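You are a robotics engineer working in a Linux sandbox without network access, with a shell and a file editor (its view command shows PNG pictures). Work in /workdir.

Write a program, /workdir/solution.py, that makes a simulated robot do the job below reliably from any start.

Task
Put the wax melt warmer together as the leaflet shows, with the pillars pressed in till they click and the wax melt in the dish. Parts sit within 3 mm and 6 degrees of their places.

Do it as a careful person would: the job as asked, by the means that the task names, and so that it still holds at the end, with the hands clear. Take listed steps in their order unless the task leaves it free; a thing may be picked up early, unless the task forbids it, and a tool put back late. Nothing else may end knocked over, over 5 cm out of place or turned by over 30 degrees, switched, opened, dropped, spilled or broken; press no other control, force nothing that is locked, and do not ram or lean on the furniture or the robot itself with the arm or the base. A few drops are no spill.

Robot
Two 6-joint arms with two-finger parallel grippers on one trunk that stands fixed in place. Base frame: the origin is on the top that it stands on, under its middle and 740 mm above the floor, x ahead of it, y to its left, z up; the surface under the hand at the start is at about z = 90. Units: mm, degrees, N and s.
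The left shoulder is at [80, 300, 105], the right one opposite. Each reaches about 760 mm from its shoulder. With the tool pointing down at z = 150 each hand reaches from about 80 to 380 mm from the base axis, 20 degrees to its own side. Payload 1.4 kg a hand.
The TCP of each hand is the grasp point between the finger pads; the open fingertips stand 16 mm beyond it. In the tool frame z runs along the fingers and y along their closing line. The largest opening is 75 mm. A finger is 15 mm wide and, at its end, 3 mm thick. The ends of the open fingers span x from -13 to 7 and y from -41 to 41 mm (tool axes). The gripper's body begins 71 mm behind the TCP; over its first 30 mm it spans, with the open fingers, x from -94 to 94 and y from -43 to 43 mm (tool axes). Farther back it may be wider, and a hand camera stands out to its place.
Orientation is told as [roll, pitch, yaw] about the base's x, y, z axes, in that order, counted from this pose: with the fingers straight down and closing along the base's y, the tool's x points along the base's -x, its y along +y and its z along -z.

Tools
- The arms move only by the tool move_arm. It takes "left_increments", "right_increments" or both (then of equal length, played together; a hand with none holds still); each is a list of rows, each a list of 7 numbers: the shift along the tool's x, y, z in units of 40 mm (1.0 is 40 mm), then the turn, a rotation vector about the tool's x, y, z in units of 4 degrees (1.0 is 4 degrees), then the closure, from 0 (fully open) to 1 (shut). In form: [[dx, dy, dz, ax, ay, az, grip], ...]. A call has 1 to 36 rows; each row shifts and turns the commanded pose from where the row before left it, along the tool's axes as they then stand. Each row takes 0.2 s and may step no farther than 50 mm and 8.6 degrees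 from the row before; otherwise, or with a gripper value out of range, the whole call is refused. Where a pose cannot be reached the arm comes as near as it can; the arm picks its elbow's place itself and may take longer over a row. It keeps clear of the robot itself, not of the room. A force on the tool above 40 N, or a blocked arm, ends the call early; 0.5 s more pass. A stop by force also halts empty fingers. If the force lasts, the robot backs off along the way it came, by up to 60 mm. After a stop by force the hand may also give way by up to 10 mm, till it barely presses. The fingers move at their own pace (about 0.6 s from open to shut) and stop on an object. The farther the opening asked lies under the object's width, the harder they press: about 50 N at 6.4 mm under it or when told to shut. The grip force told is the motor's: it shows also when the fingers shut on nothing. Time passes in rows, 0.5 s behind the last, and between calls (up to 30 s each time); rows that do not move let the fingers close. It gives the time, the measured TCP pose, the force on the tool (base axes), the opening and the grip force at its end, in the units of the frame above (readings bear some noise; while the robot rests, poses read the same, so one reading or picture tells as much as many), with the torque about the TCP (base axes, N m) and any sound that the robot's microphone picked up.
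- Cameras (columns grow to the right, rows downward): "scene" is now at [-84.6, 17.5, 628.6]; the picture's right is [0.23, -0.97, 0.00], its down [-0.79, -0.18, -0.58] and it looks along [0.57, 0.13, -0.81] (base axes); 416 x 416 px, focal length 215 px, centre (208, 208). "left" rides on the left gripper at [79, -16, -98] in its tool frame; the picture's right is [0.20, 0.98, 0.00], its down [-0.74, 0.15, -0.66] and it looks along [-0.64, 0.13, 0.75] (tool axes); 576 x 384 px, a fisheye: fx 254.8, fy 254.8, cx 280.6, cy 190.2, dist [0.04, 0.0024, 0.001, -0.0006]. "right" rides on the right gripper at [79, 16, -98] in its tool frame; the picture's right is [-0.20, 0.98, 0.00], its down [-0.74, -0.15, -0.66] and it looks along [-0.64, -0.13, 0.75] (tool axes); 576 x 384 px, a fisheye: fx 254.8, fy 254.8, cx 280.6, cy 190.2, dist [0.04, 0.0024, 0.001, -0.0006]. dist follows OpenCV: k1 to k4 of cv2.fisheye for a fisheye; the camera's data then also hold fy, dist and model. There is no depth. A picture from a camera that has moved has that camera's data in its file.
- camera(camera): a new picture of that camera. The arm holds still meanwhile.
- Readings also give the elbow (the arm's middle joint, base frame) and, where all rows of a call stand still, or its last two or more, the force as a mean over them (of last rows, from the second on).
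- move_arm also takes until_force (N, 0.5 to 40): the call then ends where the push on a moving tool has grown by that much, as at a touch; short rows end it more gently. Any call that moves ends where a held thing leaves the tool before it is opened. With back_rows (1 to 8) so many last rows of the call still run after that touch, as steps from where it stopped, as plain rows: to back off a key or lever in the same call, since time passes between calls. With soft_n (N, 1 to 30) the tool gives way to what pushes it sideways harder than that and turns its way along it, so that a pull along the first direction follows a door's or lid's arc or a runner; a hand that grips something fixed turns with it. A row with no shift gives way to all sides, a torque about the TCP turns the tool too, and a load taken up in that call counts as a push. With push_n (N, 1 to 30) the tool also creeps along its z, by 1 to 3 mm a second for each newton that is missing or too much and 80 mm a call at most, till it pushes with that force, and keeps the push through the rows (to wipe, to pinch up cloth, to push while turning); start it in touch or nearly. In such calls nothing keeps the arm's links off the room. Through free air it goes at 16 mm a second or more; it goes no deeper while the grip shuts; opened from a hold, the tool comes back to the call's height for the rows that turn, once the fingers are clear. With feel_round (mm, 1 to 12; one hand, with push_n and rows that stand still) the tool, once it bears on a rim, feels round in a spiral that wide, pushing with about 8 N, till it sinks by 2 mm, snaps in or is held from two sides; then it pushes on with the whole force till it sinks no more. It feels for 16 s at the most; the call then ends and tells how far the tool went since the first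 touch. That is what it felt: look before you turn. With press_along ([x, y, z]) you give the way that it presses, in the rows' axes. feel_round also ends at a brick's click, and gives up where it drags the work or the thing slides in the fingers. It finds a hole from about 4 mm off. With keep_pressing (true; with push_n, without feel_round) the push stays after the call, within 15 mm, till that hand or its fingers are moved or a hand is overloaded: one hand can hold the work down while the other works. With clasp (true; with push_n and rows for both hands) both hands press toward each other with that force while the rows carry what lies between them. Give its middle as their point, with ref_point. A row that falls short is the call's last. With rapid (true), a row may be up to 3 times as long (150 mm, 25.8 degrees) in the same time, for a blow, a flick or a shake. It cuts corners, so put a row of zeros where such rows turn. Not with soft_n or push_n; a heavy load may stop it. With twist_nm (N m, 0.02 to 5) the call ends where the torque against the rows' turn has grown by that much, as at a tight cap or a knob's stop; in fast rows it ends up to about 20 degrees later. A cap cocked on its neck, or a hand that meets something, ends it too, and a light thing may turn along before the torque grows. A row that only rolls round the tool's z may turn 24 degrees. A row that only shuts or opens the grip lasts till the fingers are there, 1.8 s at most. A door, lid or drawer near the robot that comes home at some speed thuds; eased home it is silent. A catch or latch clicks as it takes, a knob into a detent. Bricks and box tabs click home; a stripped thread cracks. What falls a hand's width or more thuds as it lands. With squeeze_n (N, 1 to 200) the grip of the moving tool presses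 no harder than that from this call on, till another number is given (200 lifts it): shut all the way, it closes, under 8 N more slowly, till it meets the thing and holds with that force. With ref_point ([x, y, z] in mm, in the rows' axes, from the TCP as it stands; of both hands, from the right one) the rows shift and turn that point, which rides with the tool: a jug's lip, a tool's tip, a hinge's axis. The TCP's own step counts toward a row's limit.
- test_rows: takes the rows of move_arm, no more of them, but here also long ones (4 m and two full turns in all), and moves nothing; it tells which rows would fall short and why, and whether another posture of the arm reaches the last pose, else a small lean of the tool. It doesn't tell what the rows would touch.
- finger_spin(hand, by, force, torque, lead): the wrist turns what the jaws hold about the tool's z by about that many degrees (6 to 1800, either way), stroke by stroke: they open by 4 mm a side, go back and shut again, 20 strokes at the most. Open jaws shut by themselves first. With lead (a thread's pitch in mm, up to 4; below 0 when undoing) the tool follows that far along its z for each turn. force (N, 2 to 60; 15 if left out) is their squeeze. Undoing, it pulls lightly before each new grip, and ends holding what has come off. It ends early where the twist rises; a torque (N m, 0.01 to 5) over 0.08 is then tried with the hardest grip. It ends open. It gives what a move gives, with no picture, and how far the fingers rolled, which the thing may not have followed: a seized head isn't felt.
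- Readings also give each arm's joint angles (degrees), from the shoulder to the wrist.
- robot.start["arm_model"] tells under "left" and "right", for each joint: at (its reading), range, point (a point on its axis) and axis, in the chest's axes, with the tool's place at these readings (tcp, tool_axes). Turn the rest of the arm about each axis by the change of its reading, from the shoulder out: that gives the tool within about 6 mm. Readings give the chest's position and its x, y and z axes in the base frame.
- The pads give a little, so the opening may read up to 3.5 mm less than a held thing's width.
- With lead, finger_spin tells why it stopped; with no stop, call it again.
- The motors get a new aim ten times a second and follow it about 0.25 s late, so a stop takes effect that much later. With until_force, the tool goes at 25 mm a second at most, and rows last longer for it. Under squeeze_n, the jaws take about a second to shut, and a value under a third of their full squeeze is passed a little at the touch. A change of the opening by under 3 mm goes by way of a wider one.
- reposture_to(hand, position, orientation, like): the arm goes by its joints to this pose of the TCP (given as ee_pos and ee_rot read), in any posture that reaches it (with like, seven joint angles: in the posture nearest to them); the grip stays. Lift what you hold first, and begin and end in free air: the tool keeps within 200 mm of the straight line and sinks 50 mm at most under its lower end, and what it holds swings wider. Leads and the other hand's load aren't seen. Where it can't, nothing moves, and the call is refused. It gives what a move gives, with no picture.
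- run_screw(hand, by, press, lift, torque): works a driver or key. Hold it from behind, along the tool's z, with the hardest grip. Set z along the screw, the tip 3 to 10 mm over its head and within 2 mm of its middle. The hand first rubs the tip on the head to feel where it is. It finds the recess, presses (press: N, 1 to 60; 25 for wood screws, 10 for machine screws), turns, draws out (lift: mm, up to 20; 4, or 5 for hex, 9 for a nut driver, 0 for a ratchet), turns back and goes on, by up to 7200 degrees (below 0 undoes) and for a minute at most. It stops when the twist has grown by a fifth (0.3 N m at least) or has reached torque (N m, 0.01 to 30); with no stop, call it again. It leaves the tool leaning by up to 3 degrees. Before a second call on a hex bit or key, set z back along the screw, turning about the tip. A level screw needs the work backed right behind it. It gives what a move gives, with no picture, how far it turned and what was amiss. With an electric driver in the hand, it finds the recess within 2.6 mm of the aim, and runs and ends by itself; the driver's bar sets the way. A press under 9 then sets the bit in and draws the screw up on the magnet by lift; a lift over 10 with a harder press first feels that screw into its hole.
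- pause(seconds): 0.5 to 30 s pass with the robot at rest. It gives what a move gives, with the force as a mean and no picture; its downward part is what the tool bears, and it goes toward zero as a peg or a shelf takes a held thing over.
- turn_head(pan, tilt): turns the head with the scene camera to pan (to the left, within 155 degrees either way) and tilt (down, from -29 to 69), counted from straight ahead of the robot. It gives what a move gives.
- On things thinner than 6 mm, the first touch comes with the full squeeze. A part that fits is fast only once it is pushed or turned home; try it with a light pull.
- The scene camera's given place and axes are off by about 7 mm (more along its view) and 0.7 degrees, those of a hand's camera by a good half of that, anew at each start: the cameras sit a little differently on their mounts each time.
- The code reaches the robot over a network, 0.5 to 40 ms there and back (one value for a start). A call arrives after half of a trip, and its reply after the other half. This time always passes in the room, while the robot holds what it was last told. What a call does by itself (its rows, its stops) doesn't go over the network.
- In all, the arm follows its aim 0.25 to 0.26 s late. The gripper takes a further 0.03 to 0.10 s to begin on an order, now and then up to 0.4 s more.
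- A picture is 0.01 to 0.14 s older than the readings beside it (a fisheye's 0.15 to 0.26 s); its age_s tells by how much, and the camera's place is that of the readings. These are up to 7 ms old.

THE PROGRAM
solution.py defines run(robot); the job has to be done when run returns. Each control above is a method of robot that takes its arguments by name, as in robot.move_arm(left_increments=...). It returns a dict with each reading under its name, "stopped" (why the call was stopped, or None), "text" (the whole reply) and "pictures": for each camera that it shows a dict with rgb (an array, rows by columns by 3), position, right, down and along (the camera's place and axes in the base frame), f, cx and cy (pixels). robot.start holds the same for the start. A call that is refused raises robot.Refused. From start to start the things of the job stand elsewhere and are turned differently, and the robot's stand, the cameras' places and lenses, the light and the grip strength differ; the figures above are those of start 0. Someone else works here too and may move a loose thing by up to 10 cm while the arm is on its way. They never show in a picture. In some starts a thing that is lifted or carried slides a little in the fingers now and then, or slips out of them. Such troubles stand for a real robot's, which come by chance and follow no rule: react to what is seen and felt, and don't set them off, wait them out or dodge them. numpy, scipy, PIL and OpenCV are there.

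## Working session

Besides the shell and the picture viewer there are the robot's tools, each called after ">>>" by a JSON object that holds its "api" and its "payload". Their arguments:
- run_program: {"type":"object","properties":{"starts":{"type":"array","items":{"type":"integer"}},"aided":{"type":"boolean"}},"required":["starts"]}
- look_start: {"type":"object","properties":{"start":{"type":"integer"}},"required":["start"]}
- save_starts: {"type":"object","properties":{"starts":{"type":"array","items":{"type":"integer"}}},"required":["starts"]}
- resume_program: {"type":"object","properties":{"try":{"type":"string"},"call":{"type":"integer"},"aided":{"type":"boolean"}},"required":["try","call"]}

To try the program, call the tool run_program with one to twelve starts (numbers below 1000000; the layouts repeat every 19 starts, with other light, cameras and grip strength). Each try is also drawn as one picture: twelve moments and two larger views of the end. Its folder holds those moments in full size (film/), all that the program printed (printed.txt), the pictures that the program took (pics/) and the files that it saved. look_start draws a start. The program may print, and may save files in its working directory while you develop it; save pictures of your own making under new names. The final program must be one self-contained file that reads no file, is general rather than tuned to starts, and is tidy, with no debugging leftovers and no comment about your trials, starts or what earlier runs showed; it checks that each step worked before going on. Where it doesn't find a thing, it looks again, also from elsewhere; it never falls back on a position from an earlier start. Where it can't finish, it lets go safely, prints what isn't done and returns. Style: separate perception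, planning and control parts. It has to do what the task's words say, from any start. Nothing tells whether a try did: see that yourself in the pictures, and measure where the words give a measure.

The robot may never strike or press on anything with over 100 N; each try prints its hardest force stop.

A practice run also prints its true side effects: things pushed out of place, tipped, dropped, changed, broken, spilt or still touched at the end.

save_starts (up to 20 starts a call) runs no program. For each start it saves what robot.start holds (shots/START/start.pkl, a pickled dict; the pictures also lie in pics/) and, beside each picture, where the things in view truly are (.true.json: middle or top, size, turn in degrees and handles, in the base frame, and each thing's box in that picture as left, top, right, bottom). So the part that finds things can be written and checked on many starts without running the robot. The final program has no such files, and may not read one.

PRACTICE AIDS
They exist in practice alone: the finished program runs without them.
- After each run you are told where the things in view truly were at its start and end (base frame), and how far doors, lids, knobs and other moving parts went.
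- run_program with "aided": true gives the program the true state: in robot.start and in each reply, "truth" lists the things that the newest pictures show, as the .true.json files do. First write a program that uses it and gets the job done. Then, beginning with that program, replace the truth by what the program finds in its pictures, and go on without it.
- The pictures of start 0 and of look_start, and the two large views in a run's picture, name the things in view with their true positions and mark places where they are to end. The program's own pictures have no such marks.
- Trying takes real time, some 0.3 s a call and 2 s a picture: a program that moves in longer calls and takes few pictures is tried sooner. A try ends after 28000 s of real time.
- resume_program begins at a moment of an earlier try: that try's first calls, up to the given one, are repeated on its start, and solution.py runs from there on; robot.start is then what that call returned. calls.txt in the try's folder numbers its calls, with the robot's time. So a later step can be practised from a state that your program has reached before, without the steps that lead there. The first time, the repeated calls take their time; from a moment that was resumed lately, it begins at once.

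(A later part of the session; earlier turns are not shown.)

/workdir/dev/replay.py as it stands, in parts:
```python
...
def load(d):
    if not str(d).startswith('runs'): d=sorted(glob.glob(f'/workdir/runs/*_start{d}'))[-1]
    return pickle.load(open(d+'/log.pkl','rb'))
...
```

View /workdir/v/sv.png

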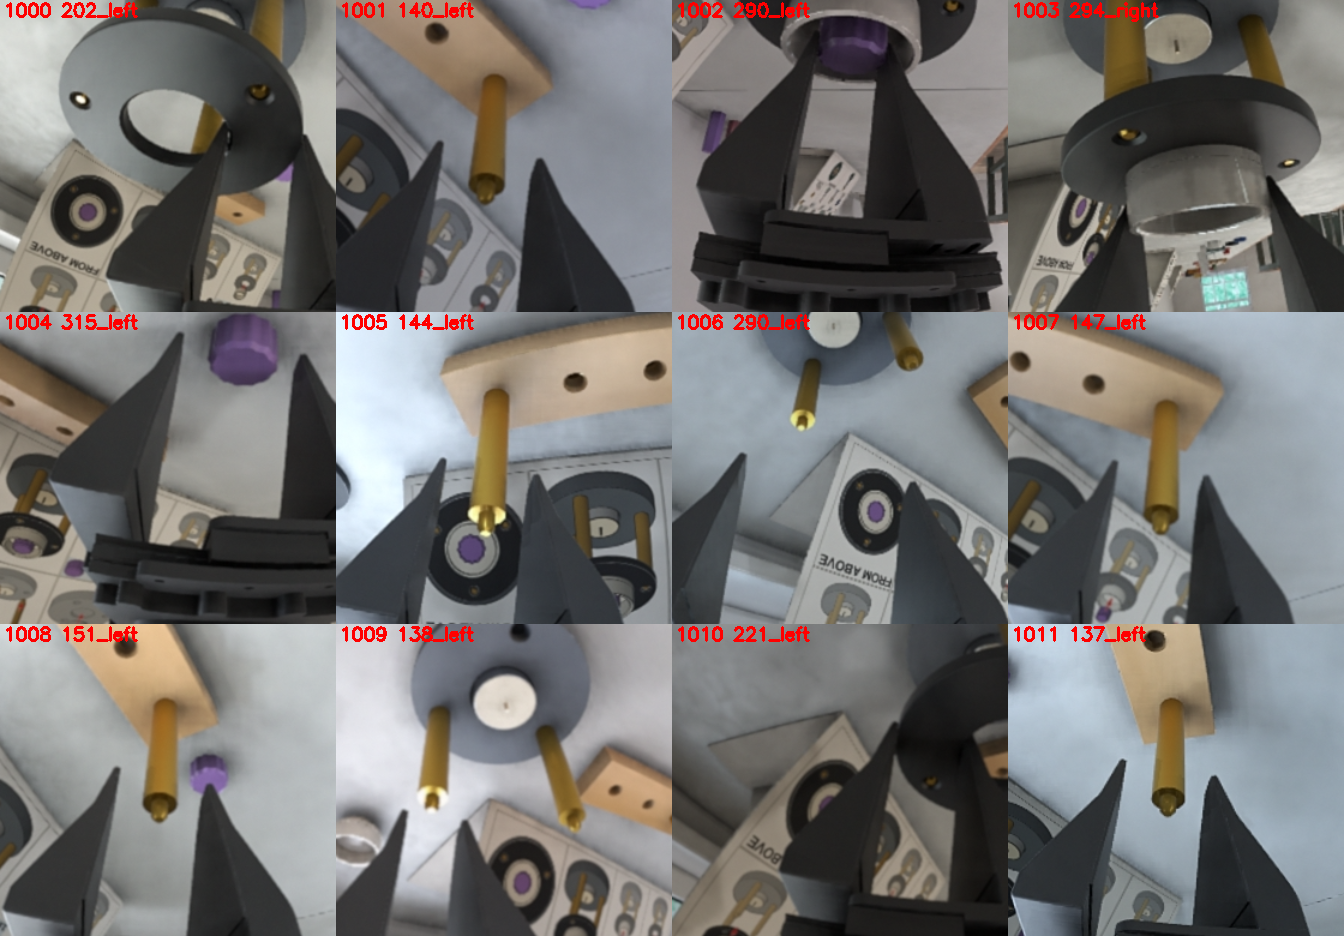

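```bash
cd /workdir && export OMP_NUM_THREADS=1 && cat > t70.py <<'E'
import glob,cv2,numpy as np,sys,json,re
ring={1000:(219,97),1001:(116,86),1002:(295,99),1003:(346,165),1004:(156,2),1005:(421,-81),1006:(183,182),1007:(289,40),1008:(257,147),1009:(177,44),1010:(198,110),1011:(150,38)}
T=[]
for d in sorted(glob.glob('runs/035_*')):
    s=int(d[-4:]);P=sorted(glob.glob(d+'/pics/*.png'),key=lambda p:int(re.findall(r'/(\d+)_',p)[-1]));P=[p for p in P if 'scene' not in p]
    for k,p in enumerate(P):
        j=json.load(open(p[:-3]+'json'));sg=1 if 'left' in p else -1
        Rc=np.c_[j['right'],j['down'],j['along']];Rm=np.c_[[.2*sg,.98,0],[-.74,.15*sg,-.66],[-.64,.13*sg,.75]]
        tcp=np.array(j['position'])-Rc@Rm.T@np.array([79,-16*sg,-98])
        if k>15 and np.hypot(*(tcp[:2]-ring[s]))<70 and tcp[2]<75: break
    p=P[k-1];im=cv2.resize(cv2.imread(p)[0:260,140:440],None,fx=1.12,fy=1.12);cv2.putText(im,f'{s} '+p.split('/')[-1][:-4],(3,285),0,.6,(0,0,255),2);T.append(im)
cv2.imwrite('v/sv.png',np.vstack([np.hstack(T[i:i+4]) for i in range(0,len(T),4)]))
E
rm -f v/sv.png; python3 t70.py; md5sum solution.py runs/035_start1000/solution.py
```

```text
870353a0affd6a771b63085d23686eee  solution.py
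870353a0affd6a771b63085d23686eee  runs/035_start1000/solution.py
```

View /workdir/v/sv.png

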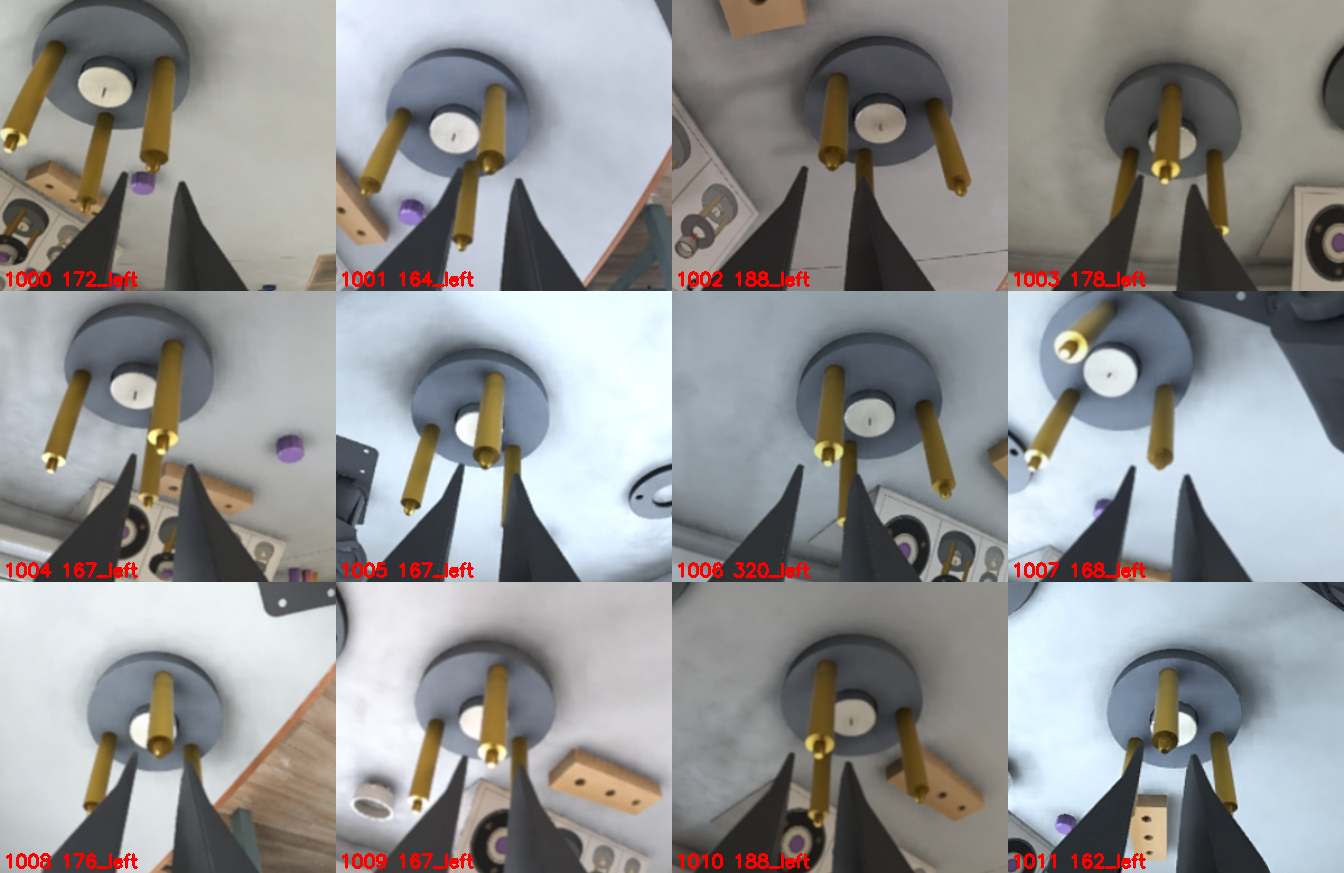

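```bash
cd /workdir && md5sum solution.py old/final_035.py && python3 -c "import ast;ast.parse(open('solution.py').read());print('parses')" && wc -l solution.py && grep -nE "open\(|pickle|imread|imwrite|np\.load|np\.save|truth" solution.py | head
```

```text
870353a0affd6a771b63085d23686eee  solution.py
870353a0affd6a771b63085d23686eee  old/final_035.py
parses
2601 solution.py
```

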